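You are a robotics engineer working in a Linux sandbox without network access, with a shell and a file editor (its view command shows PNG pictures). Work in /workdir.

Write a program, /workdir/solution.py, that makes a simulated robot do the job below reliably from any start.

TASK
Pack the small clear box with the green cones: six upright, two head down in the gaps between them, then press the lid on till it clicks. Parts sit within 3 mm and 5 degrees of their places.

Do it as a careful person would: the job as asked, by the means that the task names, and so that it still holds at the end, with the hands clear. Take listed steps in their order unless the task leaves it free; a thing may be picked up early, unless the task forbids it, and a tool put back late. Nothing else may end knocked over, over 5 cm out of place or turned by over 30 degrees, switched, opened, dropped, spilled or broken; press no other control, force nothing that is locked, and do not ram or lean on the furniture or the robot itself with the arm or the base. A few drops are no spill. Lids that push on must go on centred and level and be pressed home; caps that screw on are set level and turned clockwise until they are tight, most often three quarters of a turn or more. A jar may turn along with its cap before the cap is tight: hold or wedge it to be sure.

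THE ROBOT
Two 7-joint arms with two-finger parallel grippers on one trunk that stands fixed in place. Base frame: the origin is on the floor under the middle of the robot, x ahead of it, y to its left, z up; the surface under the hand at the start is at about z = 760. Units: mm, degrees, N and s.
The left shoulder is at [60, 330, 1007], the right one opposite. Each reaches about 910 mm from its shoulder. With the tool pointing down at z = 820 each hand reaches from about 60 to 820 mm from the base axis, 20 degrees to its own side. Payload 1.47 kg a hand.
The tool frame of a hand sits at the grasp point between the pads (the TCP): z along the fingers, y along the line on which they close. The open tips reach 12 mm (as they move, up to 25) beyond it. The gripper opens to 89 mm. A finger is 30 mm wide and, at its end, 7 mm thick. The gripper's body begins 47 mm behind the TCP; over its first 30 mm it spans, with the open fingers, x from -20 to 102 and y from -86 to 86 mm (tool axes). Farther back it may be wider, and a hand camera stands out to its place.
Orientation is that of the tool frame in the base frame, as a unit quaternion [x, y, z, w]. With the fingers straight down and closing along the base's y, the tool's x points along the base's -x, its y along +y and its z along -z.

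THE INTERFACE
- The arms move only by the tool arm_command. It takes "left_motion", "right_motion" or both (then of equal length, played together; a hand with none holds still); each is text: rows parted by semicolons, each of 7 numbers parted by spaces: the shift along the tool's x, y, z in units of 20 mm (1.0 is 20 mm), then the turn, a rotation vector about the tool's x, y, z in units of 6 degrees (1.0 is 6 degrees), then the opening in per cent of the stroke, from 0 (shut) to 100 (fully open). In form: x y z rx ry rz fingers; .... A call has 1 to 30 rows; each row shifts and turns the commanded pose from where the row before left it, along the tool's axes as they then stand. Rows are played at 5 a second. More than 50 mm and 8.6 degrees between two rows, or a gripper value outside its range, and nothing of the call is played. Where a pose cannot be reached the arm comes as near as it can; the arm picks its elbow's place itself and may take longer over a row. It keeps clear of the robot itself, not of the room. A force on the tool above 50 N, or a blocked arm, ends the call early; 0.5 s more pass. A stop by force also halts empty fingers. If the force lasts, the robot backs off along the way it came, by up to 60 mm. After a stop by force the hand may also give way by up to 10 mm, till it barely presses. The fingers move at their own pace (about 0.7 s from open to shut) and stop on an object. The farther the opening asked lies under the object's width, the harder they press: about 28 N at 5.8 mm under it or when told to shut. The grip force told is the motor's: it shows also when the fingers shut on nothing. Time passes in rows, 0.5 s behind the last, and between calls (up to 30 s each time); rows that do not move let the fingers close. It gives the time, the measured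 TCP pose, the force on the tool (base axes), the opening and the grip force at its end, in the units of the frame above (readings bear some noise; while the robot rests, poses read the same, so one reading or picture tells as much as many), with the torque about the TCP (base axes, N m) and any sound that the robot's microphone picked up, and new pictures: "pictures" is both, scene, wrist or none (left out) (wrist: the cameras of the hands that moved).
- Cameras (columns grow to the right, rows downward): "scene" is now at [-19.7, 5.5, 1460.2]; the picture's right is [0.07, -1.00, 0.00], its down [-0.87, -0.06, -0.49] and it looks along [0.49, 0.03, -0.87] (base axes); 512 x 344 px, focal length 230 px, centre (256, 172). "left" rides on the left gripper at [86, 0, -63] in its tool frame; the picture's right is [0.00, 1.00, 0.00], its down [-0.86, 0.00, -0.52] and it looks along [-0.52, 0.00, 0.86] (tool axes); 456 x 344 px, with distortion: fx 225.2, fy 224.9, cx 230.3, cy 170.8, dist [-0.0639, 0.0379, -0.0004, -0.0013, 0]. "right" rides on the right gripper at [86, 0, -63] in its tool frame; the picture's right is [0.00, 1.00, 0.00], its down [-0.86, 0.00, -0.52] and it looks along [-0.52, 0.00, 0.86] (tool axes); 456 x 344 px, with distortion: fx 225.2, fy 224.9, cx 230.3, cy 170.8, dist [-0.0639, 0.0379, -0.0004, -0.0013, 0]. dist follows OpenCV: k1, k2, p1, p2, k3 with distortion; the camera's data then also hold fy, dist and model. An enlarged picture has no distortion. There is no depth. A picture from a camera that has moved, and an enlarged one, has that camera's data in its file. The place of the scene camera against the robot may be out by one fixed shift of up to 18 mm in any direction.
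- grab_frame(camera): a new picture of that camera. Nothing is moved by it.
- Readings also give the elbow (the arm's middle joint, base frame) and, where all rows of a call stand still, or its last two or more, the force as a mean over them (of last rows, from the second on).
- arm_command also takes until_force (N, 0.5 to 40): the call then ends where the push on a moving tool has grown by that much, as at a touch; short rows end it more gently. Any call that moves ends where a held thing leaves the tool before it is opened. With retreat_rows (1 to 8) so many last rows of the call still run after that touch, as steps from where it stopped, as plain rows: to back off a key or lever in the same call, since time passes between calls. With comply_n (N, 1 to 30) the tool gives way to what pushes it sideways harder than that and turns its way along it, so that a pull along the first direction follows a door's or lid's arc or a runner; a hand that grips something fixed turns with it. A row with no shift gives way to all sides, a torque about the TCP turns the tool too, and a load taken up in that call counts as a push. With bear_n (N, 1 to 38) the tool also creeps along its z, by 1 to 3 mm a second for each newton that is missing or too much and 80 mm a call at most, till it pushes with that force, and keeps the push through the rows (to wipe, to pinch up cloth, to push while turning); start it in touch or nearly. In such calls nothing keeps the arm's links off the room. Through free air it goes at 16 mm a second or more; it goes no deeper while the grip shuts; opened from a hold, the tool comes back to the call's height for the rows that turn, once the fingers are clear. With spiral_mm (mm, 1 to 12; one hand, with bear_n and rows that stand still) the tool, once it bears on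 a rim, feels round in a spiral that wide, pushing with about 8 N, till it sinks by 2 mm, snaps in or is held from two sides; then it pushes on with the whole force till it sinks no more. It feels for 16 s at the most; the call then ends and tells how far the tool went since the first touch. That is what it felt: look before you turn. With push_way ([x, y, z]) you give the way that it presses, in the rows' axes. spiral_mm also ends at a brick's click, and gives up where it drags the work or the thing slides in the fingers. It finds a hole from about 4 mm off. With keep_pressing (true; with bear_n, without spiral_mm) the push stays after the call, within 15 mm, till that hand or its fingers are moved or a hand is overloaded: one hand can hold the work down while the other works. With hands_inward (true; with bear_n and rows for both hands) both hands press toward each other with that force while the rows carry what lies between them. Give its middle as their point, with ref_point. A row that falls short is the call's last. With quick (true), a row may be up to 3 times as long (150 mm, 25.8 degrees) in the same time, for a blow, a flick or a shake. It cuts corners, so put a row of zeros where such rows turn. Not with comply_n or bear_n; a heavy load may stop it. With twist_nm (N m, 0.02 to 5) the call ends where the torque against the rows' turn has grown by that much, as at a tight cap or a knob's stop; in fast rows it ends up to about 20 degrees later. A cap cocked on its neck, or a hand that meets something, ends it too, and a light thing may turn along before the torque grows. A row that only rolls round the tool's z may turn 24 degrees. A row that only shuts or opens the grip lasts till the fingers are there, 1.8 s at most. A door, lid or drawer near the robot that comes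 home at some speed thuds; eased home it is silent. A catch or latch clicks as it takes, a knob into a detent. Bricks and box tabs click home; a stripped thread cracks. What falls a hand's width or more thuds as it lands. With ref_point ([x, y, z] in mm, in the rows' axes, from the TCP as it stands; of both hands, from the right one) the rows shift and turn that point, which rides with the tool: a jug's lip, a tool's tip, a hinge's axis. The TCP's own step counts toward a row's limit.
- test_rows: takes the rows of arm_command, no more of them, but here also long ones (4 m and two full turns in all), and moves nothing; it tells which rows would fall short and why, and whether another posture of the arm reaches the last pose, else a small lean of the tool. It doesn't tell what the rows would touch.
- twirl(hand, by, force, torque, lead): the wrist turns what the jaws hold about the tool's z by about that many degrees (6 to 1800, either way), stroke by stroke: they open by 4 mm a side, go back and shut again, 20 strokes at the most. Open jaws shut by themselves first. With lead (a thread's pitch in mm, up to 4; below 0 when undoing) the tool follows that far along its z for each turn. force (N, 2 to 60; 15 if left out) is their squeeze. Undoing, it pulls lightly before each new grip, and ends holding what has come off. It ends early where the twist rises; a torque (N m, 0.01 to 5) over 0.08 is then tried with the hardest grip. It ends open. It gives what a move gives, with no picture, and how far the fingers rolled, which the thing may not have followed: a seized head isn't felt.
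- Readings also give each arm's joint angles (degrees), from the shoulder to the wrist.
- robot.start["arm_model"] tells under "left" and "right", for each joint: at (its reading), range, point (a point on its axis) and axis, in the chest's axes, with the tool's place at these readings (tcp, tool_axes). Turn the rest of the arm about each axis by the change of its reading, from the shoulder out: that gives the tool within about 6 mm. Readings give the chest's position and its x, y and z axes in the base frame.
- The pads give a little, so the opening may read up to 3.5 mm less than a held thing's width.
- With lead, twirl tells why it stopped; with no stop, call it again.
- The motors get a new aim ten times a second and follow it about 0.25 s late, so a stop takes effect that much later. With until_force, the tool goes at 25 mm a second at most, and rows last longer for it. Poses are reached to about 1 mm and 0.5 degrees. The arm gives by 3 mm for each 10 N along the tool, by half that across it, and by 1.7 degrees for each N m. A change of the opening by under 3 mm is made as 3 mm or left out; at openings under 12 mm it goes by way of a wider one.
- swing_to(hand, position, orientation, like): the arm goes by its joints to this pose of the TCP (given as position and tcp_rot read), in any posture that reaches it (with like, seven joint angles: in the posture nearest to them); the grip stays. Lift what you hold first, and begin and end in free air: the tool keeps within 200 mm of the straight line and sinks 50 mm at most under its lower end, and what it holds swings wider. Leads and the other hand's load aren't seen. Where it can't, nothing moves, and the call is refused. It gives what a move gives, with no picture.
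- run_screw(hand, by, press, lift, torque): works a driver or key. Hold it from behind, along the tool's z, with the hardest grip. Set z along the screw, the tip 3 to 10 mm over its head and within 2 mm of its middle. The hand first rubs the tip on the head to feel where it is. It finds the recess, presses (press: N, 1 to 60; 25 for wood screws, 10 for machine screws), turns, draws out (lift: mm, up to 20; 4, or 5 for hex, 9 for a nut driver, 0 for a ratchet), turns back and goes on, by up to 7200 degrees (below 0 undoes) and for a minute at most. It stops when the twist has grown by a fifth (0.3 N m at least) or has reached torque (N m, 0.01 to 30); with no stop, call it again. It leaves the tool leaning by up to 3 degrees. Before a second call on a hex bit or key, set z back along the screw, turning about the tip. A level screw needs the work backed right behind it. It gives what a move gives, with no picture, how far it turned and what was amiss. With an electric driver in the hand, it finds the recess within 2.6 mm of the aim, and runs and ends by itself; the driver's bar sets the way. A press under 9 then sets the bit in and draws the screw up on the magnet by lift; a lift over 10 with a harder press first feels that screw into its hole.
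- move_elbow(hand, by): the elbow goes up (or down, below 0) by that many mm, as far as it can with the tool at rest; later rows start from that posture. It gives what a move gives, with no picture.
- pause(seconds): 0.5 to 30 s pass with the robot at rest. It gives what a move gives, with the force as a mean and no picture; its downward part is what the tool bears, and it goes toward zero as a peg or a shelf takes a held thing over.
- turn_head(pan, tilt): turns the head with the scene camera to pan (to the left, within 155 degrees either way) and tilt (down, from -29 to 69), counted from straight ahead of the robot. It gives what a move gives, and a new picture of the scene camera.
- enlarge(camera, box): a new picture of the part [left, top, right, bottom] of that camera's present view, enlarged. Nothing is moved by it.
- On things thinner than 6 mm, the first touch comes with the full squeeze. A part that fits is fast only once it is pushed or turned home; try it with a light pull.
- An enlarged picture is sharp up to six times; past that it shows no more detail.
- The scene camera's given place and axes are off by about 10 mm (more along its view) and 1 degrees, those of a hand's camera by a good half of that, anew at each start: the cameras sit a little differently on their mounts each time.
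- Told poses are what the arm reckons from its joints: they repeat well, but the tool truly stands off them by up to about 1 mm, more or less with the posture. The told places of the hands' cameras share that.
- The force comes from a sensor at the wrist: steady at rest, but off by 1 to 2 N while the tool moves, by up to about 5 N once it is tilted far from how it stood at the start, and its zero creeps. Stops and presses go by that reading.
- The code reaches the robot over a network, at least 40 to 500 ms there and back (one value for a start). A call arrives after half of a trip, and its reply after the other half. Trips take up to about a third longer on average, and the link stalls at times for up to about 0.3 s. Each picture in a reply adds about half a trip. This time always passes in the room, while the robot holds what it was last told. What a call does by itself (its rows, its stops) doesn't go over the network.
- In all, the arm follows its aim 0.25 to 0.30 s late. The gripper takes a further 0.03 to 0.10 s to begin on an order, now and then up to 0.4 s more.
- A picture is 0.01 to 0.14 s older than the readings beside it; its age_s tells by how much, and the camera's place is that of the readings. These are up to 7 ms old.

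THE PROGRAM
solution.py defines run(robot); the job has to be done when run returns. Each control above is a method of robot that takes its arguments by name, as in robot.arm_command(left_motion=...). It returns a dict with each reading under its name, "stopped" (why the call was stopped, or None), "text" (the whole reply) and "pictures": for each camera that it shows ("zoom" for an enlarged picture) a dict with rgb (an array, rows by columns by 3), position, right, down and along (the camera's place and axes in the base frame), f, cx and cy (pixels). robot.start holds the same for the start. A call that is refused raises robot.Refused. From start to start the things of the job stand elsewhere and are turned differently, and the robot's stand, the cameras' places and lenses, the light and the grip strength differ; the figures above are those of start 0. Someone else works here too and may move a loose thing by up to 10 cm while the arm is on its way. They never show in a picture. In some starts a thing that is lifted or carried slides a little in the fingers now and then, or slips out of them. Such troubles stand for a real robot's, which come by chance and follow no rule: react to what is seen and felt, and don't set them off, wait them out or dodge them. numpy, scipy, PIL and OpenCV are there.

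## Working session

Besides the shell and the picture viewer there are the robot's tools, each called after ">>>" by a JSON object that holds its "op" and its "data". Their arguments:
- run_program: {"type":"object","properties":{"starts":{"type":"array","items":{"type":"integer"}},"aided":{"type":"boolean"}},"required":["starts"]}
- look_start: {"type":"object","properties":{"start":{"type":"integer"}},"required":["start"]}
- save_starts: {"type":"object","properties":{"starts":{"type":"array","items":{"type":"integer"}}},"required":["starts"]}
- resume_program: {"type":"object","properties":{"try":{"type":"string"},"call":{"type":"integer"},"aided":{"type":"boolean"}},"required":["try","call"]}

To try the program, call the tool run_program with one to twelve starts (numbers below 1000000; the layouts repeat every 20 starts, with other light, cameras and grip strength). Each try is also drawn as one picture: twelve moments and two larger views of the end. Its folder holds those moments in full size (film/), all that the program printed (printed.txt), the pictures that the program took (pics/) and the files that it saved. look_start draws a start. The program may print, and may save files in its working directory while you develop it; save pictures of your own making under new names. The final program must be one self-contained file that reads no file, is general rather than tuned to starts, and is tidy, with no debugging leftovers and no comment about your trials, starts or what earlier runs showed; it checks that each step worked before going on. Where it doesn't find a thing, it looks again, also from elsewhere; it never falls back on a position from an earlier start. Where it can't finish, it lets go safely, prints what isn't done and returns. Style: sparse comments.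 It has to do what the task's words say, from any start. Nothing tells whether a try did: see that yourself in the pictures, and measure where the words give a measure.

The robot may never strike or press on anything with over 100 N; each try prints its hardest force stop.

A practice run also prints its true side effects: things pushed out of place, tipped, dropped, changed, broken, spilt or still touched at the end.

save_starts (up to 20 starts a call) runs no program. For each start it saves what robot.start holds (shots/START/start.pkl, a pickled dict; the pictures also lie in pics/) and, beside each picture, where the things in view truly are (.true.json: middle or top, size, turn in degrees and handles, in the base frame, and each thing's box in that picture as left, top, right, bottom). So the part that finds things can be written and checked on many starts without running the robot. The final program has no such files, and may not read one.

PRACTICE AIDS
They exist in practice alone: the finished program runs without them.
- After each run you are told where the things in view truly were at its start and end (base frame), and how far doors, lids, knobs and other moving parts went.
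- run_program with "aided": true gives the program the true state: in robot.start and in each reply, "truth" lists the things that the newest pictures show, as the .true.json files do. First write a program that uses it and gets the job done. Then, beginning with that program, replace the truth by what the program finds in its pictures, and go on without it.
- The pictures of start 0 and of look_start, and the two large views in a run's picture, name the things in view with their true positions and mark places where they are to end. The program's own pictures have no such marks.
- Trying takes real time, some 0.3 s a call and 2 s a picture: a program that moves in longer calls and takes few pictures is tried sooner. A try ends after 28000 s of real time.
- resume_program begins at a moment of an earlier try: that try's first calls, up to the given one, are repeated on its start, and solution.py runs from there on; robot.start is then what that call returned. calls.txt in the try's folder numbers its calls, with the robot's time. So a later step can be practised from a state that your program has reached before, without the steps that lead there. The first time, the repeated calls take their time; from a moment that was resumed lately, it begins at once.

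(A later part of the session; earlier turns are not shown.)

```bash
cd /workdir && cat src/d_table.py
```

```text
class Table:
    """What is known to stand on the table, and how much room that leaves the hands."""

    def __init__(self):
        self.box = None     # level frame on the table under the box: x along it, y towards the leaflet
        self.lid = None     # origin in the middle of its open side
        self.loose = []     # cones that are not in their places
        self.packed = {}    # place in the box -> cone
        self.leaflet_gap = LEAFLET_GAP

    def cones(self):
        return self.loose + list(self.packed.values())

    def beyond(self, point, half):
        """How far a point lies outside a rectangle round the box's middle."""
        return np.max(np.abs(self.box.into(point)[..., :2]) - half, -1)

    def in_box(self, cone):
        return self.beyond(cone_middle(cone), BOX_HALF) < 5

    def at_jig(self, cone):
        return self.beyond(cone_middle(cone), JIG_HALF) < 16

    def move_box(self, box):
        shift = box * self.box.inverse()
        self.packed = {place: shift * cone for place, cone in self.packed.items()}
        self.loose = [shift * cone if self.in_box(cone) else cone for cone in self.loose]
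        self.box = box

    def remove(self, cone):
        self.loose = [other for other in self.loose if apart(other, cone) > 5]
        self.packed = {place: other for place, other in self.packed.items() if apart(other, cone) > 5}

    def model(self, place):
        """A cone as it is to stand in a place of the box."""
        foot = self.box.out([*place, FLOOR])
        return standing_cone(foot) if place in SLOTS else Frame.along(foot + UP * CONE_LENGTH, -UP)

    def leaflet(self):
        foot, top = self.leaflet_gap, self.leaflet_gap + LEAFLET_HEIGHT / LEAFLET_RISE
        return [self.box.out(np.vstack([grid([u, u + 110], [foot], [0]), grid([u, u + 110], [top], [LEAFLET_HEIGHT])]))
                for u in range(-220, 220, 110)]

    def jig(self, margin=0.0):
        """The space of the jig with its box."""
        base, top = np.add(JIG_HALF, margin), np.add(BOX_HALF, margin)
        return self.box.out(np.vstack([rounded(base, 1, 0), rounded(base, 1, JIG_TOP), rounded(top, 5, 52 + margin)]))

    def in_range(self, point):
        u, v, _ = self.box.into(point)
        return abs(u) < 340 and -330 < v < self.leaflet_gap + (0 if abs(u) < 220 else 90)

    def ground(self, points, room):
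        """How high the table, the jig, the box or the leaflet reach within each point's room."""
        leaflet = np.clip((self.box.into(points)[..., 1] + room - self.leaflet_gap) * LEAFLET_RISE, 0, LEAFLET_HEIGHT)
        wall = self.beyond(points, BOX_HALF)
        box = np.where(wall > room, JIG_TOP, np.where(wall > -room - 2.5, RIM, FLOOR))
        return self.box.origin[2] + np.maximum(leaflet, box * (self.beyond(points, JIG_HALF) < room + 1))

    def sunk(self, points, radii):
        """How deep balls round the points reach into the ground and into the known cones."""
        depth = self.ground(points, 0.0) + radii - points[..., 2]
        for cone in self.cones():
            local = cone.into(points)
            inside = cone_radius(local[..., 2]) - np.linalg.norm(local[..., :2], axis=-1)
            depth = np.maximum(depth, radii + np.minimum(inside, 20 - np.abs(local[..., 2] - 20)))
        return depth

    def heights(self, points, room, skip):
        """How high the things reach that lie within each point's room."""
        top = self.ground(points, room)
        if self.lid is not None and self.lid is not skip:
            at_lid = np.max(np.abs(self.lid.into(points)[:, :2]) - LID_HALF, 1) < room + 2
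            top[at_lid] = np.maximum(top[at_lid], self.lid.out(LID_SHELL)[:, 2].max())
        for cone in self.cones():
            if skip is not None and np.linalg.norm(cone.origin - skip.origin) < 5:
                continue
            doubt = 0.0 if self.in_box(cone) else 3.0
            near = np.flatnonzero(np.linalg.norm((points - cone_middle(cone))[:, :2], axis=1) < room + 35)
            for station in np.linspace(0, CONE_LENGTH, 11):
                centre, radius = cone.out([0, 0, station]), cone_radius(station)
                off = np.linalg.norm((points[near] - centre)[:, :2], axis=1) - room[near] - doubt
                bulge = np.sqrt(np.maximum(radius ** 2 - np.maximum(off, 0) ** 2, 0) * max(1 - cone.z[2] ** 2, 0))
                top[near] = np.maximum(top[near], np.where(off < radius, centre[2] + bulge, 0))
        return top

    def headroom(self, poses, shape, skip=None, wider=0.0, floor=0.0):
        """For each pose, by how much the hand clears the things and the given height over the table."""
        poses = np.atleast_2d(poses)
        points, room = shape
        world = points @ attitude(poses).transpose(0, 2, 1) + poses[:, None, :3]
        top = self.heights(world.reshape(-1, 3), np.tile(room + wider, len(poses)), skip)
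        return (world[..., 2] - np.maximum(top, self.box.origin[2] + floor).reshape(len(poses), -1)).min(1)

    def aloft(self, poses, shape):
        """The poses, raised as far as needed to travel over everything."""
        poses = np.array(poses, float, ndmin=2)
        poses[:, 2] += np.maximum(7 - self.headroom(poses, shape, wider=10.0, floor=CONE_LENGTH + 3), 0)
        return poses

    def route(self, start, goal, shape):
        change = goal - start
        count = int(max(np.linalg.norm(change[:3]) / 20, np.linalg.norm(change[3:]) / 7.5)) + 2
        way = self.aloft(np.linspace(start, goal, count), shape)
        crest = np.argmax(way[:, 2] - np.linspace(start[2], goal[2], count))
        way[:crest + 1, 2] = np.maximum(way[:crest + 1, 2], np.linspace(way[0, 2], way[crest, 2], crest + 1))
        way[crest:, 2] = np.maximum(way[crest:, 2], np.linspace(way[crest, 2], way[-1, 2], count - crest))
        return list(way) + [goal]

    def free_spot(self):
        """A place on the cloth in front of the box with nothing near, in the box's frame."""
        spots = grid(np.arange(-90, 130, 10), np.arange(-140, -85, 10), [0])
        others = [cone_middle(cone) for cone in self.cones()] + [self.box.origin]
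        others += [] if self.lid is None else list(self.lid.out(LID_SHELL))
        room = np.linalg.norm((self.box.out(spots)[:, None] - np.array(others))[..., :2], axis=2).min(1)
        return spots[np.argmin(0.1 * np.linalg.norm(spots - [0, -110, 0], axis=1) - np.minimum(room, 70))]


def with_load(shape, points):
    return np.vstack([shape[0], points]), np.concatenate([shape[1], np.zeros(len(points))])


def lean_in_hand(held):
    """The angle from the fingers' direction to a held thing's z, in the sense of the hand's tilt."""
    return np.degrees(np.arctan2(-held.z[0], held.z[2]))


def grip_width(held):
    points = held.out(CONE_SKIN)
    return np.ptp(points[(np.abs(points[:, 0]) < 15) & (points[:, 2] < finger_reach(15)), 1])


class Grasp:
    """One way to take a thing: the arm, its pose, the openings, and how the thing then sits in the hand."""

    def __init__(self, arm, pick, thing, width, slack, cost):
        self.arm, self.pick, self.width, self.opening, self.cost = arm, pick, width, width + slack, cost
        self.held = Frame.of_hand(pick).inverse() * thing
        self.put = self.hover = None

    def follow(self, thing, turn):
        """Moves the pick along with a thing that was seen a little beside where it was thought to be."""
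        self.pick = pose_at(thing.origin, self.held.origin, self.pick[3] + turn, self.pick[4])


UPRIGHT, LYING, HEAD_DOWN, ANYHOW = 180.0, 90.0 - TAPER, 0.0, None
SWING = 0.8     # how far ahead a cone lands that slanted fingers let go head down


class Goal:
    """Where a cone is to go, in the box's frame, and its axis' angle from straight down there."""

    def __init__(self, table, spot, lean, place=None):
        self.table, self.spot, self.lean, self.place = table, np.array(spot, float), lean, place
        self.station = {UPRIGHT: 0.0, HEAD_DOWN: CONE_LENGTH}.get(lean, CONE_LENGTH / 2)
        self.fall = {UPRIGHT: 2.5, HEAD_DOWN: 24.0}.get(lean, 8.0)

    @classmethod
    def in_box(cls, table, place):
        """Upright cones go a little off the walls, and those head down a little apart."""
        lean, spread = (UPRIGHT, 0.99) if place in SLOTS else (HEAD_DOWN, 1.04)
        return cls(table, [spread * place[0], spread * place[1], FLOOR], lean, place)

    def tilt_for(self, held):
        if self.lean is ANYHOW:
            return 0.0
        return min((wrap(side * self.lean - lean_in_hand(held)) for side in (1, -1)), key=abs)

    def pose_for(self, held, yaw):
        spot = self.table.box.out(self.spot)
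        pose = pose_at(spot, held.out([0, 0, self.station]), yaw, self.tilt_for(held))
        return raised(pose, spot[2] - (Frame.of_hand(pose) * held).out(CONE_SHELL)[:, 2].min())


def cone_holds(table, arm, cone, goal):
    """Yaw, tilt, the point of the cone that the finger tips reach, its offsets along their edge, and a cost."""
    offsets = sorted(np.arange(-10, 11.0), key=abs)
    across = arm.yaws(table.box.yaw, 30) if abs(cone.z[2]) > 0.97 else arm.yaws(azimuth(cone.z), 180)
    if stands(cone) and goal.lean == UPRIGHT:
        for tilt, station in [(0, 33.0)] + [(tilt, 30.5) for tilt in (0, 10, -10, 18, -18, 27, -27)]:
            x = np.clip(0.6 * tilt, -8, 8)
            point = cone.out([0, 0, station + (15 - abs(x)) * np.sin(np.radians(abs(tilt)))])
            for yaw in arm.yaws(table.box.yaw, 15):
                yield yaw, tilt, point, [x] if tilt else [0, 5, -5, 9, -9], (tilt / 14) ** 2 + 0.3 * (station - 30.5)
    elif goal.lean is ANYHOW:
        lengthwise = arm.yaws(azimuth(cone.z) + 90, 180) if abs(cone.z[2]) < 0.35 else []
        ways = [(yaw, station, station / 20) for yaw in across for station in (6, 15, 24, 31)]
        for yaw, station, cost in ways + [(yaw, 20, 2.0) for yaw in lengthwise]:
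            for tilt in (0, 18, -18, 35, -35):
                for depth in (4.0, 1.0):
                    point = cone.out([0, 0, station]) + attitude([0, 0, 0, yaw, tilt, 0])[:, 2] * depth
                    yield yaw, tilt, point, [0, 5, -5, 10, -10], cost + (tilt / 25) ** 2 + 3 / depth
    else:
        for yaw in across:
            for tilt in range(-60, 61, 5):
                along = cone.z @ attitude([0, 0, 0, yaw, tilt, 0])[:, 2]
                if abs(along) > 0.4:
                    yield yaw, tilt, cone.out([0, 0, 6.0 if along > 0 else 24.0]), offsets, (tilt / 40) ** 2


def cone_grasps(table, arm, cone, goal):
    """Ways to take the cone that leave the hand room and let it be turned as the goal asks."""
    grasps = []
    for yaw, tilt, point, offsets, cost in cone_holds(table, arm, cone, goal):
        picks = np.array([pose_at(point, [x, 0, finger_reach(15)], yaw, tilt) for x in offsets])
        held = Frame.of_hand(picks[0]).inverse() * cone
        if abs(goal.tilt_for(held)) > 62:
            continue
        widest = grip_width(held)
        for slack, wider, extra in ((13.0, 4.0, 0.0), (9.0, 2.0, 1.5), (4.5, 0.0, 3.0)):
            clear = np.flatnonzero(table.headroom(picks, hand_shape(widest, widest + slack), cone, wider) > 1.5)
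            if len(clear):
                pick = picks[clear[0]]
                width = grip_width(Frame.of_hand(pick).inverse() * cone)
                if width < widest + slack - 3:
                    grasps.append(Grasp(arm, pick, cone, width, widest + slack - width, cost + extra + clear[0] / 10))
                break
    return grasps


def cone_puts(table, yaws, held, width, goal, skip=None):
    """Poses in which the held cone can be let go at the goal, and their costs."""
    poses = np.array([goal.pose_for(held, yaw) for yaw in yaws])
    shape = hand_shape(width, width + 5)
    fall = np.maximum(0.5 - table.headroom(poses, shape, skip), 0)
    safe_fall = np.maximum(0.5 - table.headroom(poses, shape, skip, wider=1.0), 0)
    poses[:, 2] += np.where(safe_fall <= goal.fall, safe_fall, fall)
    cost = 0.35 * safe_fall + 2.0 * (safe_fall > goal.fall) + (poses[:, 4] / 40) ** 2
    if goal.lean == UPRIGHT:
        cost += 0.5 * fall + (wrap(poses[:, 3] - table.box.yaw, 90) / 40) ** 2
    return poses[fall <= goal.fall], cost[fall <= goal.fall]


def effort(arm, poses, rise):
    """The arm's strain at the poses and at the given height over them."""
    if not len(poses):
        return np.zeros(0)
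    return np.maximum(*np.split(arm.strain(np.vstack([poses, raised(poses, rise)])), 2))


def turning(a, b):
    return (np.abs(a[..., 3] - b[..., 3]) + np.abs(a[..., 4] - b[..., 4])) / 120


def cone_plans(table, arm, cone, goal):
    grasps = cone_grasps(table, arm, cone, goal)
    for grasp, strain in zip(grasps, effort(arm, np.array([grasp.pick for grasp in grasps]), 45)):
        grasp.cost += strain
    puts, plans = {}, []
    for grasp in sorted(grasps, key=lambda grasp: grasp.cost):
        kind = tuple(np.round([*cone_middle(grasp.held) / 2, lean_in_hand(grasp.held) / 3]))
        if not np.isfinite(grasp.cost) or (kind not in puts and len(puts) > 15 and plans):
            continue
        if kind not in puts:
            poses, cost = cone_puts(table, arm.yaws(table.box.yaw, 15), grasp.held, grasp.width, goal, skip=cone)
            puts[kind] = poses, cost + effort(arm, poses, 50)
        poses, cost = puts[kind]
        if np.isfinite(cost).any():
            cost = cost + turning(poses, grasp.pick)
            grasp.put = poses[np.argmin(cost)]
            grasp.cost += cost.min()
            plans.append(grasp)
    return plans


def lid_pose(held, seat, yaw):
    """The hand pose, near the given yaw, that sets the held lid level and square on the seat."""
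    poses = [pose_of(seat.moved(0, UP * turn) * held.inverse(), yaw) for turn in (0, 180)]
    return min(poses, key=lambda pose: abs(pose[3] - yaw))


def lid_plans(table, arm, seat):
    lid, plans = table.lid, []
    for turn, width, slack, cost in ((0, 53.0, 22.0, 0.0), (0, 53.0, 11.0, 3.0), (90, 76.0, 12.8, 4.0)):
        shape = hand_shape(width - 8, width + slack)
        for yaw in arm.yaws(lid.yaw + turn, 180):
            slope = wrap(180 - lean_in_hand(Frame.of_hand(np.array([0, 0, 0, yaw, 0, 0])).inverse() * lid))
            for tilt in (0, 12, -12, 20, -20, 28, -28, 36, -36, 44, -44):
                x = np.clip(0.5 * tilt, -7, 7)
                height = 5.5 + (15 - abs(x)) * np.sin(np.radians(abs(tilt)))
                pick = pose_at(lid.out([0, 0, height]), [x, 0, finger_reach(width - 4)], yaw, tilt - slope)
                lift = max(1.5 - table.headroom(pick, shape, skip=lid)[0], 0)
                for spin in (0, 180, -180) if lift < 4 else ():
                    grasp = Grasp(arm, raised(pick, lift), lid, width, slack, cost + lift + (tilt / 16) ** 2)
                    grasp.put = lid_pose(grasp.held, seat, yaw + spin)
                    if table.headroom(grasp.put, hand_shape(width, width + 12), skip=lid)[0] > -8:
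                        plans.append(grasp)
    picks, puts = (np.array([getattr(plan, name) for plan in plans]).reshape(-1, 6) for name in ('pick', 'put'))
    for plan, cost in zip(plans, effort(arm, picks, 50) + effort(arm, puts, 50) + turning(picks, puts)):
        plan.cost += cost
    return [plan for plan in plans if np.isfinite(plan.cost)]


def viewpoints(table, arm, target):
    """Poses from which the hand camera sees a point, the direction of each view, and the strain."""
    poses = []
    for yaw in arm.yaws(table.box.yaw, 30):
        for tilt in (-35, -25, -15, -5, 5, 15, 30):
            for lean, distance in ((25, 140), (25, 200), (12, 165)):
                sight = np.array([-np.sin(np.radians(lean)), 0, np.cos(np.radians(lean))])
                poses.append(pose_at(target, arm.mount.origin + distance * sight, yaw, tilt))
    poses = np.array(poses)
    sights = target - poses[:, :3] - attitude(poses) @ arm.mount.origin
    strain = arm.strain(poses)
    good = (table.headroom(poses, hand_shape(0, STROKE), wider=12.0, floor=58.0) > 5) & (strain < 4)
    return poses[good], sights[good] / np.linalg.norm(sights[good], axis=1, keepdims=True), strain[good]
```

```bash
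cd /workdir && sed -n 1,330p src/e_job.py
```

```text
class Job:
    def __init__(self, robot):
        self.robot = robot
        self.arms = [Arm(robot, 'left'), Arm(robot, 'right')]
        self.eye = Eye(robot, 'scene')
        self.head = self.eye.whole.told
        self.scene_rim = None
        self.table = Table()
        self.active = None
        self.tried = []
        self.corrections = 0
        self.lid_trace = None   # where the lid was last known to be
        self.prepared = self.in_order = self.lid_on = self.lid_shut = False

    # Moving about

    def shape(self, arm):
        shape = hand_shape(min(arm.width, arm.opening), max(arm.width, arm.opening))
        return shape if arm.load is None else with_load(shape, arm.load.out(arm.load_shell))

    def route(self, arm, goal):
        return self.table.route(arm.aim, goal, self.shape(arm))

    def travel(self, arm, goal):
        arm.move(self.route(arm, goal), step=45 if arm.load is None else 30, rest=1)

    def park(self):
        if self.active is not None:
            self.travel(self.active, self.active.parking)
            self.active.unwind()
            self.active = None

    def use(self, arm):
        if arm is not self.active:
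            self.park()
            self.active = arm
        if not arm.calibrated:
            self.calibrate(arm)

    def choose(self, plans_for, rise):
        """The easiest plan that an arm really can follow, or None; the arm at work is preferred."""
        first, second = sorted(self.arms, key=lambda arm: (arm is not self.active, not arm.calibrated))
        plans = sorted(plans_for(first), key=self.price)
        for plan in plans[:12]:
            if self.price(plan) < 14 and self.check_plan(plan, rise):
                return plan
        plans = sorted(plans + plans_for(second), key=self.price)
        return next((plan for plan in plans[:30] if self.check_plan(plan, rise)), None)

    def check_plan(self, plan, rise):
        arm, table = plan.arm, self.table
        self.use(arm)
        shape = hand_shape(plan.width, plan.opening)
        plan.hover, above = table.aloft([raised(plan.pick, rise), raised(plan.put, 50)], shape)
        there, across = table.route(arm.aim, plan.hover, shape), table.route(plan.hover, above, shape)
        return arm.reaches(there, [plan.pick], across, [plan.put])

    def price(self, plan):
        again = sum(side == plan.arm.side and np.linalg.norm(plan.pick - pick) < 25 for side, pick in self.tried)
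        return plan.cost + turning(plan.pick, plan.arm.aim) + 4 * (plan.arm is not self.active) + 2 * again

    # Looking

    def turn_head(self, pan, tilt):
        self.head = told_camera(self.robot.turn_head(pan=pan, tilt=tilt)['pictures']['scene'])

    def find_box(self):
        for pan, tilt in ((None, None), (0, 55), (-25, 50), (25, 50), (0, 68), (0, 40)):
            if pan is not None:
                self.turn_head(pan, tilt)
            whole = View(self.robot.grab_frame(camera='scene')['pictures']['scene'])
            for spot in jig_spots(whole):
                view = self.eye.look(spot + grid([-100, 100], [-100, 100], [0, RIM]), self.head)
                box, agreement, self.scene_rim = find_rim(view, Frame.level(spot, 0), 40, range(0, 180, 5))
                if agreement > 0.65 and in_jig(view, box):
                    self.table.box = Frame.level(box.origin, wrap(box.yaw + 80, 180) - 80)
                    return
        raise Trouble('the box was not found')

    def measure_leaflet(self, margin):
        box = self.table.box
        view = self.eye.look(box.out(grid([-130, 130], [40, 180], [0])), self.head)
        self.table.leaflet_gap = leaflet_gap(view, box) - margin

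    def calibrate(self, arm):
        """Finds how the hand camera sits on its mount, and where the box is, from several views of the rim."""
        table = self.table
        poses, sights, strain = viewpoints(table, arm, table.box.out(UP * RIM))
        cost = strain + turning(poses, arm.aim) + 3.0 * (np.abs(arm.sign * poses[:, 3] - 90) > 125)
        outlines, places = [], []
        for _ in range(14):
            if len(outlines) == 6 or not np.isfinite(cost).any():
                break
            novelty = [np.linalg.norm((poses - place) / [60, 60, 40, 70, 25, 1], axis=1) for place in places]
            best = np.argmin(cost - (1.5 * np.min(novelty, 0) if places else poses[:, 2] / 30 - 8 * sights[:, 2]))
            cost[best] = np.inf
            pose = poses[best].copy()
            if not arm.reaches(self.route(arm, pose)):
                continue
            self.travel(arm, pose)
            radius = 18 if outlines else 58
            view = arm.look(table.box.out(grid([-40 - radius, 40 + radius], [-28 - radius, 28 + radius], [RIM])))
            _, agreement, outline = find_rim(view, table.box, radius, (-6, -3, 0, 3, 6))
            if agreement > 0.7:
                outlines.append(outline)
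                places.append(pose)
                level = Frame.level([*table.box.origin[:2], TABLE], table.box.yaw)
                box, arm.eye.error, agreements = calibrate(outlines, level, [20, 20, 0.7, 5], [6, 0.6])
                poses[:, :3] += box.origin - table.box.origin
                table.move_box(box)
        if len(outlines) < 4 or np.median(agreements) < 0.5:
            raise Trouble(f'the {arm.side} camera did not see the box well enough')
        arm.calibrated = True

    def views_of(self, arm, point, half, count=1):
        """Pictures of what lies round a point: the first from above, the others from far-apart sides."""
        poses, sights, strain = viewpoints(self.table, arm, point)
        slants = np.degrees(np.arccos(-sights[:, 2]))
        taken = []
        for _ in range(min(len(poses), 8 + 4 * count)):
            if taken:
                cost = -12 * np.min([np.linalg.norm(sights - sight, axis=1) for sight in taken], 0) + (slants / 35) ** 2
            else:
                cost = (slants / 12) ** 2 + (poses[:, 2] - TABLE) / 80
            best = np.argmin(cost + strain + 2 * turning(poses, arm.aim))
            strain[best] = np.inf
            if arm.reaches(self.route(arm, poses[best])):
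                self.travel(arm, poses[best])
                taken.append(sights[best])
                yield arm.look(self.table.box.moved(point - self.table.box.origin).out(
                    grid([-half[0], half[0]], [-half[1], half[1]], [-20, 18])))
                if len(taken) == count:
                    return

    def look_into_box(self, arm):
        view = next(self.views_of(arm, self.table.box.out(UP * RIM), (56, 44)), None)
        if view is None:
            raise Trouble('no view into the box is in reach')
        return view

    def note(self, view):
        """Takes over the things that a view shows on the cloth, and forgets those missing from it."""
        table = self.table
        view = view.without(table.leaflet() + [table.jig()], 2.0)
        level = table.box.origin[2]
        cones = [cone for cone, _ in find_cones(view, level) if table.in_range(cone_middle(cone))]
        cones = [cone for cone in cones if not table.at_jig(cone)]
        hidden = [old for old in table.loose if table.at_jig(old) or view.shows(old.out(CONE_SHELL)).mean() < 0.9]
        table.loose = cones + [old for old in hidden if all(apart(old, new) > 14 for new in cones)]
        if table.lid is None or not self.lid_at_box():
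            lids = [(good, lid) for lid, good in find_lids(view, level) if table.in_range(lid.origin) and good > 0.6]
            if lids:
                table.lid = max(lids, key=lambda item: item[0])[1]
            elif table.lid is not None and view.shows(table.lid.out(LID_SHELL)).mean() > 0.9:
                table.lid = None

    def lid_at_box(self):
        """Whether the lid rests on the jig or on the box, not flat on the cloth."""
        lid = self.table.lid
        return lid is not None and lid.origin[2] > self.table.box.origin[2] + 3

    def survey(self):
        """Looks over the table with the hands out of the way."""
        self.park()
        table = self.table
        table.loose = [cone for cone in table.loose if table.at_jig(cone)]
        for us in ([-330, -60], [-135, 135], [60, 330]):
            for vs in ([-310, -80], [-150, 100]):
                self.note(self.eye.look(table.box.out(grid(us, vs, [0, CONE_LENGTH])), self.head))

    def missing(self):
        return len(self.table.cones()) < len(SLOTS + GAPS) or self.table.lid is None

    def sweep(self):
        """Looks with the hand cameras for what the head's camera did not find."""
        for u, v in ((-120, 0), (120, 0), (-110, -140), (0, -130), (130, -140), (250, -20), (0, -240), (-230, -80)):
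            if not self.missing():
                return
            arm = self.arms[u > 200]
            self.use(arm)
            for view in self.views_of(arm, self.table.box.out([u, v, 20]), (95, 95)):
                self.note(view)

    def locate_box(self, view, reach=3.5):
        box, agreement = fit([rim_outline(view)], sliding(self.table.box), [2, 2, 0.5, 2], reach)
        if agreement > 0.55:
            self.table.move_box(box)
        return agreement > 0.55

    def inspect(self, arm, thoroughly=False):
        """Finds which places in the box hold a cone, and any cone that lies astray in or at the jig."""
        table = self.table
        view = self.look_into_box(arm)
        if not (self.locate_box(view) or self.locate_box(view, 7.0) or thoroughly):
            raise Trouble('the rim of the box was not seen')
        expected, table.packed = len(table.packed), {}
        table.loose = [cone for cone in table.loose if not table.in_box(cone)]
        for place in GAPS + SLOTS:
            others = [table.model(other) for other in SLOTS if other != place] + list(table.packed.values())
            cone = cone_at(view, table.model(place), others)
            if cone is not None:
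                table.packed[place] = cone
        if len(table.packed) < len(SLOTS + GAPS):
            lost = len(table.packed) < expected or (thoroughly and len(table.cones()) < len(SLOTS + GAPS))
            if lost or len(unexplained(view, table.cones(), table.jig())):
                self.find_strays(arm)
        self.report('inspect')
        for place in SLOTS if not any(gap in table.packed for gap in GAPS) else ():
            if place in table.packed and self.offset(place) > (2.1 if self.corrections < 4 else 2.7):
                self.corrections += 1
                table.loose.append(table.packed.pop(place))

    def offset(self, place):
        return apart(self.table.packed[place], self.table.model(place))

    def find_strays(self, arm):
        table = self.table
        table.loose = [cone for cone in table.loose if not table.at_jig(cone)]
        views = [view.without(table.leaflet(), 2.0)
                 for view in self.views_of(arm, table.box.out(UP * 30), (85, 72), count=3)]
        for place, cone in list(table.packed.items()):
            skin = cone.out(CONE_SKIN)
            head = skin[skin[:, 2] > table.box.origin[2] + RIM]
            if any(view.shows(head).all() and view.share(view.faint_green(), head) < 0.6 for view in views):
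                del table.packed[place]
        self.note(views[0])
        for _ in range(3):
            cone = find_stray(views, table.cones(), table.jig(22.0), table.sunk)
            self.report('stray', cone)
            if cone is None:
                return
            if cone.z[2] > 0.99:
                cone = standing_cone(cone.origin)
            table.loose = [other for other in table.loose if apart(other, cone) > 12] + [cone]

    def find_lid(self, arm):
        """Looks round the place where the lid was last, for a lid that lies askew or on the box."""
        table, trace = self.table, self.lid_trace
        guess = Frame.level([*trace.origin[:2], TABLE + 22], trace.yaw)
        views = list(self.views_of(arm, guess.origin + UP * 10, (85, 85), count=3))
        lid, agreement = find_lid_near(views, guess, table.box) if views else (None, 0)
        self.report('lidsearch', lid, agreement)
        if agreement > 0.5:
            table.lid = lid

    def look_at_load(self, arm, *more):
        points = (arm.frame * arm.load).out(arm.load_shell)
        return arm.look(np.vstack([points + shift for shift in grid([-9, 9], [-9, 9], [-9, 9])] + list(more)))

    def check_load(self, arm, view):
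        """Measures how the held thing sits in the fingers; returns whether it was seen."""
        if arm.load_shell is CONE_SHELL:
            if 5 < arm.width < min(arm.load_width - 0.45, 16):
                slid = (arm.load_width - arm.width) / (2 * np.tan(np.radians(TAPER)))
                arm.load, arm.load_width = arm.load.moved(-slid * arm.load.z), arm.width
            clear = view.without([cone.out(CONE_SHELL) for cone in self.table.packed.values()], 1.0)
            outlines, doubt = cone_outlines(clear), np.array([0.8, 0.4, 0.6, 1.0, 1.5, 1.0])
            pivot = UP * np.clip((BASE_RADIUS - arm.width / 2) / np.tan(np.radians(TAPER)), 0, 32)
        else:
            across = np.abs(arm.load.axes[1]).round()
            squash = 1 - across * (1 - min(arm.width / (across @ [75.0, 52.4, 1.0]), 1))
            outlines, doubt, pivot = lid_outlines(view, squash), np.array([1.5, 0.6, 1.0, 1.0, 2.0, 1.5]), UP * 10
        place = floating(view.hand * arm.load, pivot, view.hand)
        seen, agreement = fit(outlines, place, doubt, 3.0)
        for reach in (3.0, 8.0) if agreement < 0.9 else ():
            slid, better = fit(outlines, place, doubt * [2.5, 1, 3, 3, 4, 2], reach)
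            if better > max(agreement + 0.08, 0.7):
                seen, agreement = slid, better
        self.report('load', view.hand.inverse() * seen, agreement)
        if agreement > 0.6:
            arm.load = view.hand.inverse() * seen
        return agreement > 0.6

    # Handling

    def grip(self, grasp, thing, shell, opening):
        arm = grasp.arm
        self.tried.append((arm.side, grasp.pick))
        arm.move([raised(grasp.pick, arm.aim[2] - grasp.pick[2])])
        if arm.lower(grasp.pick):
            if arm.pose[2] > grasp.pick[2] + 2.5:
                raise Trouble('the fingers met something on their way down')
            arm.move([raised(arm.aim, 1.2)])
        arm.set_opening(opening)
        if not arm.grips():
            raise Trouble('the fingers closed on nothing')
        arm.load, arm.load_shell, arm.load_width = arm.frame.inverse() * thing, shell, arm.width

    def lift(self, grasp):
        arm = grasp.arm
        arm.move([raised(arm.aim, grasp.hover[2] - arm.aim[2])], step=15, rest=1)
        return self.check_load(arm, self.look_at_load(arm))

    def let_go(self, arm, opening):
        thing, arm.load = arm.frame * arm.load, None
        arm.set_opening(opening)
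        arm.move([raised(arm.aim, 45)], step=12)
        return thing

    def take_cone(self, grasp, cone, goal):
        """Lifts the cone; gives False where a close look has called for another plan."""
        table, arm = self.table, grasp.arm
        arm.opening = grasp.opening
        self.travel(arm, grasp.hover)
        if not table.at_jig(cone):
            self.note(arm.look(cone_middle(cone) + grid([-55, 55], [-55, 55], [-20, 20])))
            seen = min(table.loose, key=lambda other: apart(other, cone), default=cone)
            if seen is cone or apart(seen, cone) > 30:
                self.tried.append((arm.side, grasp.pick))
                raise Trouble('a cone was not seen where it was expected')
            if angle_between(seen.z, cone.z) > 8 or apart(seen, cone) > 8:
                return False
            grasp.follow(seen, 0 if stands(seen) else wrap(azimuth(seen.z) - azimuth(cone.z)))
            cone = seen
            if table.headroom(grasp.pick, hand_shape(grasp.width, grasp.opening), skip=cone)[0] < 0.5:
                self.tried.append((arm.side, grasp.pick))
                return False
        self.grip(grasp, cone, CONE_SHELL, 0.0)
        table.remove(cone)
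        if goal.lean is not ANYHOW:
            if abs(arm.width - grasp.width) > 3.5:
                arm.load = None
                raise Trouble('the fingers did not close on the cone as planned')
            arm.load = arm.load.moved([0, -arm.load.out(UP * (30 if grasp.width < 16 else 0))[1], 0])
        self.lift(grasp)
        return True

    def put_pose(self, arm, goal, yaw):
        poses, _ = cone_puts(self.table, [yaw], arm.load, arm.width, goal)
        if not len(poses):
```

```bash
cd /workdir && sed -n 331,620p src/e_job.py; cat dev/spy.py; cat dev/faults.py dev/f_up.py dev/ed.py
```

```text
            poses, cost = cone_puts(self.table, arm.yaws(self.table.box.yaw, 15), arm.load, arm.width, goal)
            cost = cost + effort(arm, poses, 50) + turning(poses, arm.aim)
            if not np.isfinite(cost).any():
                raise Trouble('the hand has no room to set the cone down')
            poses = poses[[np.argmin(cost)]]
        if goal.place in SLOTS:
            poses[0, :3] -= Frame.level([0, 0, 0], poses[0, 3]).out([*arm.drift, 0])
        elif goal.place in GAPS:
            poses[0, :3] -= SWING * np.sign(poses[0, 4]) * heading(poses[0, 3])
        return poses[0]

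    def put_cone(self, arm, goal, yaw):
        table = self.table
        for _ in range(2):
            put = self.put_pose(arm, goal, yaw)
            self.travel(arm, table.aloft(put, self.shape(arm))[0])
            if goal.place is None:
                view = self.look_at_load(arm)
            else:
                view = self.look_at_load(arm, table.box.out(RIM_LINE), table.box.out(RIM_LINE * 1.15))
            self.check_load(arm, view)
            if goal.place in SLOTS:
                self.locate_box(view.without([(view.hand * arm.load).out(CONE_SHELL)]))
            put = self.put_pose(arm, goal, put[3])
            arm.move([raised(put, arm.aim[2] - put[2])], step=8)
            falls = put[2] > goal.pose_for(arm.load, put[3])[2] + 2
            touched = arm.lower(put if falls else raised(put, -1.5))
            self.report('put', touched, arm.pose - put, put[2] - goal.pose_for(arm.load, put[3])[2])
            if not touched or arm.pose[2] < put[2] + (15 if goal.place is None else 5):
                return self.let_go(arm, arm.width + 5.5)
            arm.move([raised(arm.aim, 20)], step=10)
        raise Trouble('the cone met something on its way down')

    def move_cone(self, choices):
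        """Carries out the first of the (cone, goal) choices for which there is a way."""
        table = self.table
        for cone, goal in choices:
            grasp = self.choose(lambda arm: cone_plans(table, arm, cone, goal), 30)
            if grasp is not None:
                break
        else:
            raise Trouble('no cone can be taken')
        arm, from_jig = grasp.arm, table.at_jig(cone)
        self.report('move', cone, goal, grasp)
        if not self.take_cone(grasp, cone, goal):
            return
        cone = self.put_cone(arm, goal, grasp.put[3])
        yaw = arm.aim[3]
        if goal.place is None:
            table.loose.append(cone)
            for view in self.views_of(arm, cone_middle(cone), (90, 90)):
                self.note(view)
            if from_jig:
                self.inspect(arm)
            return
        table.packed[goal.place] = cone
        self.inspect(arm)
        if goal.place in SLOTS and goal.place in table.packed:
            miss = Frame.level(table.box.out(goal.spot), yaw).into(table.packed[goal.place].origin)[:2]
            arm.drift = np.clip(arm.drift + 0.35 * miss, -1.2, 1.2)

    def choices(self, place):
        """What may be done to fill a place, best first."""
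        table = self.table
        target = Goal.in_box(table, place)
        stand, lay, drop = (Goal(table, table.free_spot(), lean) for lean in (UPRIGHT, LYING, ANYHOW))
        cones = sorted(table.loose, key=lambda cone: apart(cone, table.model((0, 0))))
        inside = [cone for cone in cones if table.in_box(cone)]
        if inside:
            if len(inside) == 1 and stands(inside[0]) and place in SLOTS:
                yield inside[0], target
            inside.sort(key=lambda cone: -cone_middle(cone)[2])
            yield from ((cone, stand if stands(cone) else drop) for cone in inside)
            uprights = [cone for cone in table.packed.values() if stands(cone)]
            yield from ((cone, stand) for cone in sorted(uprights, key=lambda cone: apart(cone, inside[0])))
            return
        ready = [cone for cone in cones if stands(cone) == (place in SLOTS)]
        yield from ((cone, drop) for cone in cones if table.at_jig(cone) and not stands(cone))
        yield from ((cone, target) for cone in ready)
        yield from ((cone, stand if stands(cone) else drop) for cone in ready)
        others = [cone for cone in cones if cone not in ready]
        yield from ((cone, lay if stands(cone) else stand) for cone in others)
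        yield from ((cone, stand if stands(cone) else drop) for cone in others)

    def seat(self):
        return self.table.box.moved(UP * LID_RESTING)

    def take_lid(self):
        """Lifts the lid; gives None where a close look has called for another plan."""
        table, lid = self.table, self.table.lid
        if lid is None:
            raise Trouble('the lid was not found')
        grasp = self.choose(lambda arm: lid_plans(table, arm, self.seat()), 45)
        if grasp is None:
            raise Trouble('the lid cannot be taken')
        arm, arm.opening = grasp.arm, grasp.opening
        self.travel(arm, grasp.hover)
        if not self.lid_at_box():
            self.note(arm.look(lid.origin + grid([-70, 70], [-70, 70], [0, LID_HEIGHT])))
            if table.lid is None or table.lid is lid:
                self.tried.append((arm.side, grasp.pick))
                raise Trouble('the lid was not seen where it was expected')
            turn = wrap(table.lid.yaw - lid.yaw, 180)
            if abs(turn) > 8 or np.linalg.norm(table.lid.origin - lid.origin) > 8:
                return None
            lid = Frame.level(table.lid.origin, lid.yaw + turn)
            grasp.follow(lid, turn)
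        self.lid_trace, table.lid = lid, None
        self.grip(grasp, lid, LID_SHELL, grasp.width - 10)
        if not self.lift(grasp):
            raise Trouble('the lid was not seen in the hand')
        return grasp

    def put_lid(self):
        table = self.table
        grasp = self.take_lid()
        if grasp is None:
            return
        arm = grasp.arm
        for allowed in (2.5, 2.5, 6.0):
            put = lid_pose(arm.load, self.seat(), grasp.put[3])
            self.travel(arm, table.aloft(put, self.shape(arm))[0])
            view = self.look_at_load(arm, table.box.out(RIM_LINE * 1.1))
            self.check_load(arm, view)
            self.locate_box(view, 2.5)
            put = lid_pose(arm.load, self.seat(), put[3])
            arm.move([raised(put, arm.aim[2] - put[2])], step=8)
            arm.heard = ''
            touched = arm.lower(raised(put, -2), last=9)
            self.report('put', touched, arm.pose - put, 0)
            if arm.pose[2] < put[2] + allowed:
                self.lid_trace = table.lid = self.let_go(arm, grasp.width + 12)
                self.check_seat(arm)
                return
            arm.move([raised(arm.aim, 20)], step=10)
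        raise Trouble('the lid would not go on')

    def check_seat(self, arm):
        """Measures whether the lid lies centred and level on the box."""
        table = self.table
        view = self.look_into_box(arm)
        lid, agreement = fit(lid_outlines(view), floating(table.lid, UP * 10, table.box), [2, 2, 1.5, 3, 3, 3], 3.0)
        self.report('lid', table.box.inverse() * lid, agreement)
        if agreement < 0.6:
            raise Trouble('the lid was not seen on the box')
        off = self.seat().into(lid.origin)
        square = angle_between(lid.z, UP) < 4 and abs(wrap(lid.yaw - table.box.yaw, 180)) < 3
        self.lid_on = square and np.all(np.abs(off) < [2.8, 2.8, 3.5]) and off[2] < 1.5
        self.lid_trace = table.lid = lid

    def press_lid(self):
        table, arm = self.table, self.active
        top = np.array([*table.lid.origin[:2], self.seat().origin[2] + LID_HEIGHT])
        poses = np.array([pose_at(top, [15 * np.sign(tilt), 0, finger_reach(0)], yaw, tilt)
                          for yaw in arm.yaws(table.box.yaw, 30) for tilt in (0, 12, -12, 20, -20, 30, -30)])
        poses = poses[table.headroom(poses, hand_shape(0, 0), skip=table.lid) > -1]
        cost = effort(arm, poses, 20) + (poses[:, 4] / 8) ** 2 + turning(poses, arm.aim)
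        press = next((pose for pose in poses[np.argsort(cost)[:20]]
                      if arm.reaches(self.route(arm, raised(pose, 20)), [raised(pose, -15)])), None)
        if press is None:
            raise Trouble('the lid cannot be reached for pressing')
        arm.opening = 0.0
        self.travel(arm, raised(press, 20))
        idle = arm.force[2]
        arm.lower(raised(press, -6))
        first = arm.pose.copy()
        for _ in range(14):
            arm.move([arm.aim + [*(0.6 * (first - arm.pose)[:2]), -2.0, 0, 0, 0]], rest=1, bearing=True)
            self.report('press', arm.pose - press, arm.force, arm.heard)
            if 'snap' in arm.heard or arm.force[2] - idle > 40:
                break
        arm.move([raised(press, 30)], step=12)
        self.lid_shut = 'snap' in arm.heard
        if not self.lid_shut:
            raise Trouble('the lid did not click')
        self.check_seat(arm)

    def set_down(self, arm):
        """Puts whatever the hand still holds on a free spot of the cloth."""
        table = self.table
        spot = table.free_spot()
        if arm.load_shell is CONE_SHELL:
            goals = [Goal(table, spot, lean) for lean in (UPRIGHT, LYING, ANYHOW)]
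            goal = next(goal for goal in goals if abs(goal.tilt_for(arm.load)) < 55)
            self.put_cone(arm, goal, arm.aim[3])
        else:
            put = lid_pose(arm.load, Frame.level(table.box.out(spot), (arm.frame * arm.load).yaw), arm.aim[3])
            self.travel(arm, table.aloft(put, self.shape(arm))[0])
            arm.lower(raised(put, -2))
            self.lid_trace = self.let_go(arm, STROKE)

    # The course of the job

    def prepare(self):
        self.park()
        for arm in self.arms:
            arm.move([arm.parking])
            arm.unwind()
        self.find_box()
        self.measure_leaflet(40.0)
        self.use(self.arms[0])
        _, self.eye.error, _ = calibrate([self.scene_rim], self.table.box, [0.3, 0.3, 0.3, 0.2], [15, 1])
        self.park()
        self.measure_leaflet(3.0)
        self.survey()
        self.sweep()
        self.prepared = self.in_order = True

    def free_hand(self):
        arm = self.active
        if arm is None:
            return
        load, arm.load = arm.load, None
        arm.set_opening(arm.opening)
        if load is not None and arm.grips():
            arm.load = load
            self.set_down(arm)
            return
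        if load is not None and arm.load_shell is LID_SHELL:
            self.lid_trace = arm.frame * load
        if arm.grips():
            arm.set_opening(arm.width + 5)
        arm.move([raised(arm.aim, 30)], step=15)

    def recover(self):
        """Takes stock anew after something has gone wrong."""
        table, arm = self.table, self.active or self.arms[0]
        self.free_hand()
        table.lid, self.lid_on = None, False
        self.survey()
        self.use(arm if arm.calibrated else self.arms[0])
        if table.lid is None and self.lid_trace is not None:
            self.find_lid(self.active)
        if not self.lid_at_box():
            self.inspect(self.active, thoroughly=True)
            self.sweep()
        elif np.linalg.norm(table.lid.origin - self.seat().origin) < 5:
            self.check_seat(self.active)
        self.in_order = True

    def step(self):
        place = next((place for place in SLOTS + GAPS if place not in self.table.packed), None)
        if not self.prepared:
            self.prepare()
        elif not self.in_order:
            self.recover()
        elif place is not None:
            self.move_cone(self.choices(place))
        elif not self.lid_on:
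            self.put_lid()
        else:
            self.press_lid()

    def left_undone(self):
        packed = self.table.packed
        undone = [f'{sum(place not in packed for place in places)} cone(s) to go in {way}'
                  for places, way in ((SLOTS, 'upright'), (GAPS, 'head down')) if not all(p in packed for p in places)]
        undone += [f'a cone stands {self.offset(place):.1f} mm off its place' for place in packed
                   if self.offset(place) > 3]
        return undone + ([] if self.lid_shut and self.lid_on else ['the lid is not shut'])

    def run(self):
        setbacks = 0
        for _ in range(70):
            try:
                self.step()
            except (Trouble, self.robot.Refused) as trouble:
                print('Trouble:', trouble)
                setbacks, self.in_order = setbacks + 1, False
            if self.lid_shut or setbacks > 12:
                break
        for action in (self.free_hand, self.park):
            try:
                action()
            except (Trouble, self.robot.Refused) as trouble:
                print('Trouble:', trouble)
        undone = self.left_undone()
        print('Not done: ' + '; '.join(undone) if undone else 'The box is packed and its lid has clicked shut.')

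    def report(self, *args):
        pass


def run(robot):
    Job(robot).run()


import pickle as _pk, sys as _sys, time as _time
np.set_printoptions(precision=1,suppress=True,linewidth=220)
_out=open('report.txt','w'); _print=print
def print(*a):
    _print(*a,file=_out,flush=True)
    if any(k in str(a[0]) for k in('STOP','Trouble','END','Not done','FAULT','stray','lidsearch')) or 'thud' in str(a): _print(*a)
FAULTS=globals().get('FAULTS')
class _Spy:
    def __init__(s,robot): s._r=robot; s.start=robot.start; s.Refused=robot.Refused; s.log=[]; s.truth=robot.start.get('truth'); s.t=0; s.job=None; s.n=0
    def __getattr__(s,name):
        f=getattr(s._r,name)
        def g(**kw):
            s.n+=1; r=f(**kw); s.t=r.get('time_s',s.t)
            if r.get('stopped') and 'as much as' not in r['stopped']: print(f'   [{s.n} {s.t:.0f}s] STOP '+r['stopped'][:70])
            if r.get('heard'): print(f'   [{s.n} {s.t:.0f}s] HEARD',r['heard'])
            for cam,p in (r.get('pictures') or {}).items():
                fr=_sys._getframe(1); names=[]
                while fr: names.append(fr.f_code.co_name); fr=fr.f_back
                names=[n for n in names if n not in('look','look_at_load','look_into_box','g','views_of','<listcomp>')]
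                s.truth=r.get('truth'); j=s.job; a=j.active; T=j.table; fz=lambda f:None if f is None else (f.origin,f.axes)
                eye=j.eye if kw.get('camera','scene')=='scene' else a.eye
                s.log.append(dict(n=s.n,label=names[0],cam=kw.get('camera'),pic=p,truth=s.truth,err=eye.error.copy(),box=fz(T.box),lid=fz(T.lid),gap=T.leaflet_gap,trace=fz(j.lid_trace),
                    packed={k:fz(v) for k,v in T.packed.items()},loose=[fz(c) for c in T.loose],
                    pose=None if a is None else a.pose.copy(),width=None if a is None else a.width,mount=None if a is None else fz(a.mount),load=None if a is None else fz(a.load)))
            return r
        return g
def _report(j,kind,*a):
    s=j.robot; tr=s.truth or []; pre=f'[{s.n} {s.t:.0f}s p{len(s.log)-1}] {kind}'; T=j.table; arm=j.active
    def near(p,name):
        c=[t for t in tr if name in t['name']]
        return min(c,key=lambda t:np.linalg.norm(t['centre']-p)) if c else None
    if kind=='load':
        cone=arm.load_shell is CONE_SHELL; m=[0,0,20 if cone else 10.5]; p=arm.frame.out(a[0].out(m)); t=near(p,'green' if cone else 'lid')
        print(pre,'w%.1f/%.0fN'%(arm.width,arm.squeeze),'moved',a[0].out(m)-arm.load.out(m),'lean %.1f'%wrap(lean_in_hand(a[0])-lean_in_hand(arm.load)),'ag %.2f'%a[1],'' if t is None else f"truth-est {arm.frame.axes.T@(t['centre']-p)} tilt {t['tilt']} est {angle_between(arm.frame.axes@a[0].z,UP):.0f}")
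    elif kind=='inspect':
        print(pre,' '.join('-' if p not in T.packed else '%.1f,%.1f'%tuple(T.box.into(cone_middle(T.packed[p]))[:2]-p) for p in SLOTS+GAPS),'loose',len(T.loose),'drift',arm.drift)
    elif kind in('stray','lidsearch'):
        if a[0] is None: _print(pre,None,file=_out); return
        p=a[0].out([0,0,20 if kind=='stray' else 10.5]); t=near(p,'green' if kind=='stray' else 'lid')
        print(pre,T.box.into(p),'tilt %.0f az %.0f'%(angle_between(a[0].z,UP),azimuth(a[0].z)),*['%.2f'%x for x in a[1:]],'' if t is None else f"truth-est {t['centre']-p} tilt {t['tilt']} yaw {t['yaw']}")
    elif kind=='move': print(pre,T.box.into(cone_middle(a[0])),'tilt %.0f'%angle_between(a[0].z,UP),'->',a[1].spot,a[1].lean,a[2].arm.side,a[2].pick[3:5],a[2].put[3:5],'w %.1f/%.1f cost %.1f'%(a[2].width,a[2].opening,a[2].cost))
    elif kind=='put': print(pre,a[0],a[1],'fall %.1f'%a[2],'pose',arm.side,arm.pose[3:5])
    elif kind=='lid': print(pre,a[0].origin,'tilt %.1f yaw %.1f ag %.2f'%(angle_between(a[0].z,UP),wrap(a[0].yaw,180),a[1]))
    elif kind=='press':
        if 'snap' in a[2] or a[1][2]>30: print(pre,a[0][:3],a[1])
    else: print(pre,*a)
Job.report=_report
def run(robot):
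    spy=_Spy(robot); job=spy.job=Job(spy); t=_time.time()
    if FAULTS: FAULTS(job)
    try: job.run()
    finally:
        try:
            tr=robot.grab_frame(camera='scene').get('truth')
            if tr and job.table.box is not None:
                T=job.table; lid=[t for t in tr if 'lid' in t['name']]; B=[t for t in tr if 'box' in t['name']]+[t for t in lid if job.lid_shut]
                b=Frame.level([*np.mean([x['centre'][:2] for x in B],0),760],T.box.yaw+wrap(B[0]['yaw']-T.box.yaw,180)) if B else T.box
                nom=np.array(SLOTS+GAPS); cs=[t for t in tr if 'green' in t['name']]
                off=[np.linalg.norm(nom-b.into(t['centre'])[:2],axis=1).min() for t in cs]
                print('END off',np.array(off),'tilt',[t['tilt'] for t in cs],'lid',[(int(t['centre'][2]),t['tilt']) for t in lid],'mine',np.array([job.offset(p) for p in SLOTS+GAPS if p in T.packed]))
        except Exception as e: print('END fail',e)
        print('errors',job.eye.error,[a.eye.error for a in job.arms],'gap',job.table.leaflet_gap,'real %.0fs'%(_time.time()-t)); _pk.dump(spy.log,open('log.pkl','wb'))


def FAULTS(job):
    import sys
    rng=np.random.default_rng(int(abs(job.robot.start['left_position'][0])*10)+SEED)
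    left=dict(BUDGET); travel=job.travel
    def faulty(arm,goal):
        fr=sys._getframe(1); name=fr.f_code.co_name
        kind=None
        if arm.load is not None and name=='put_lid': kind='lid'
        if arm.load is not None and name=='put_cone' and fr.f_locals['goal'].place is not None:
            kind='up' if fr.f_locals['goal'].place in SLOTS else 'down'
        if kind is None or left[kind]<=0 or rng.random()>CHANCE[kind]: return travel(arm,goal)
        left[kind]-=1
        way=arm.subdivide(job.route(arm,goal),4,2); back=rng.choice(BACK[kind])*rng.uniform(.6,1)
        way=[p for p in way if np.linalg.norm(p[:2]-goal[:2])>=back] or way[:1]
        arm.move(job.route(arm,way[-1]),step=30)
        print('FAULT',kind,'back %.0f'%back,'at',job.table.box.into((arm.frame*arm.load).origin),'packed',len(job.table.packed))
        g=min(100*(arm.width+14)/STROKE,100)
        job.robot.arm_command(**{arm.side+'_motion':f'0 0 0 0 0 0 {g}; 0 0 0 0 0 0 {g}; 0 0 0 0 0 0 {g}'})
        return travel(arm,goal)
    job.travel=faulty


SEED=0; BUDGET=dict(up=2,down=0,lid=0); CHANCE=dict(up=.4,down=1,lid=1); BACK=dict(up=[0,12,30,60],down=[0,12,30],lid=[0,15,40,80])
def sub(p,*pairs):
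    p='/workdir/'+p; s=open(p).read()
    for a,b in pairs:
        assert s.count(a)==1,(p,a,s.count(a)); s=s.replace(a,b)
    open(p,'w').write(s)
```

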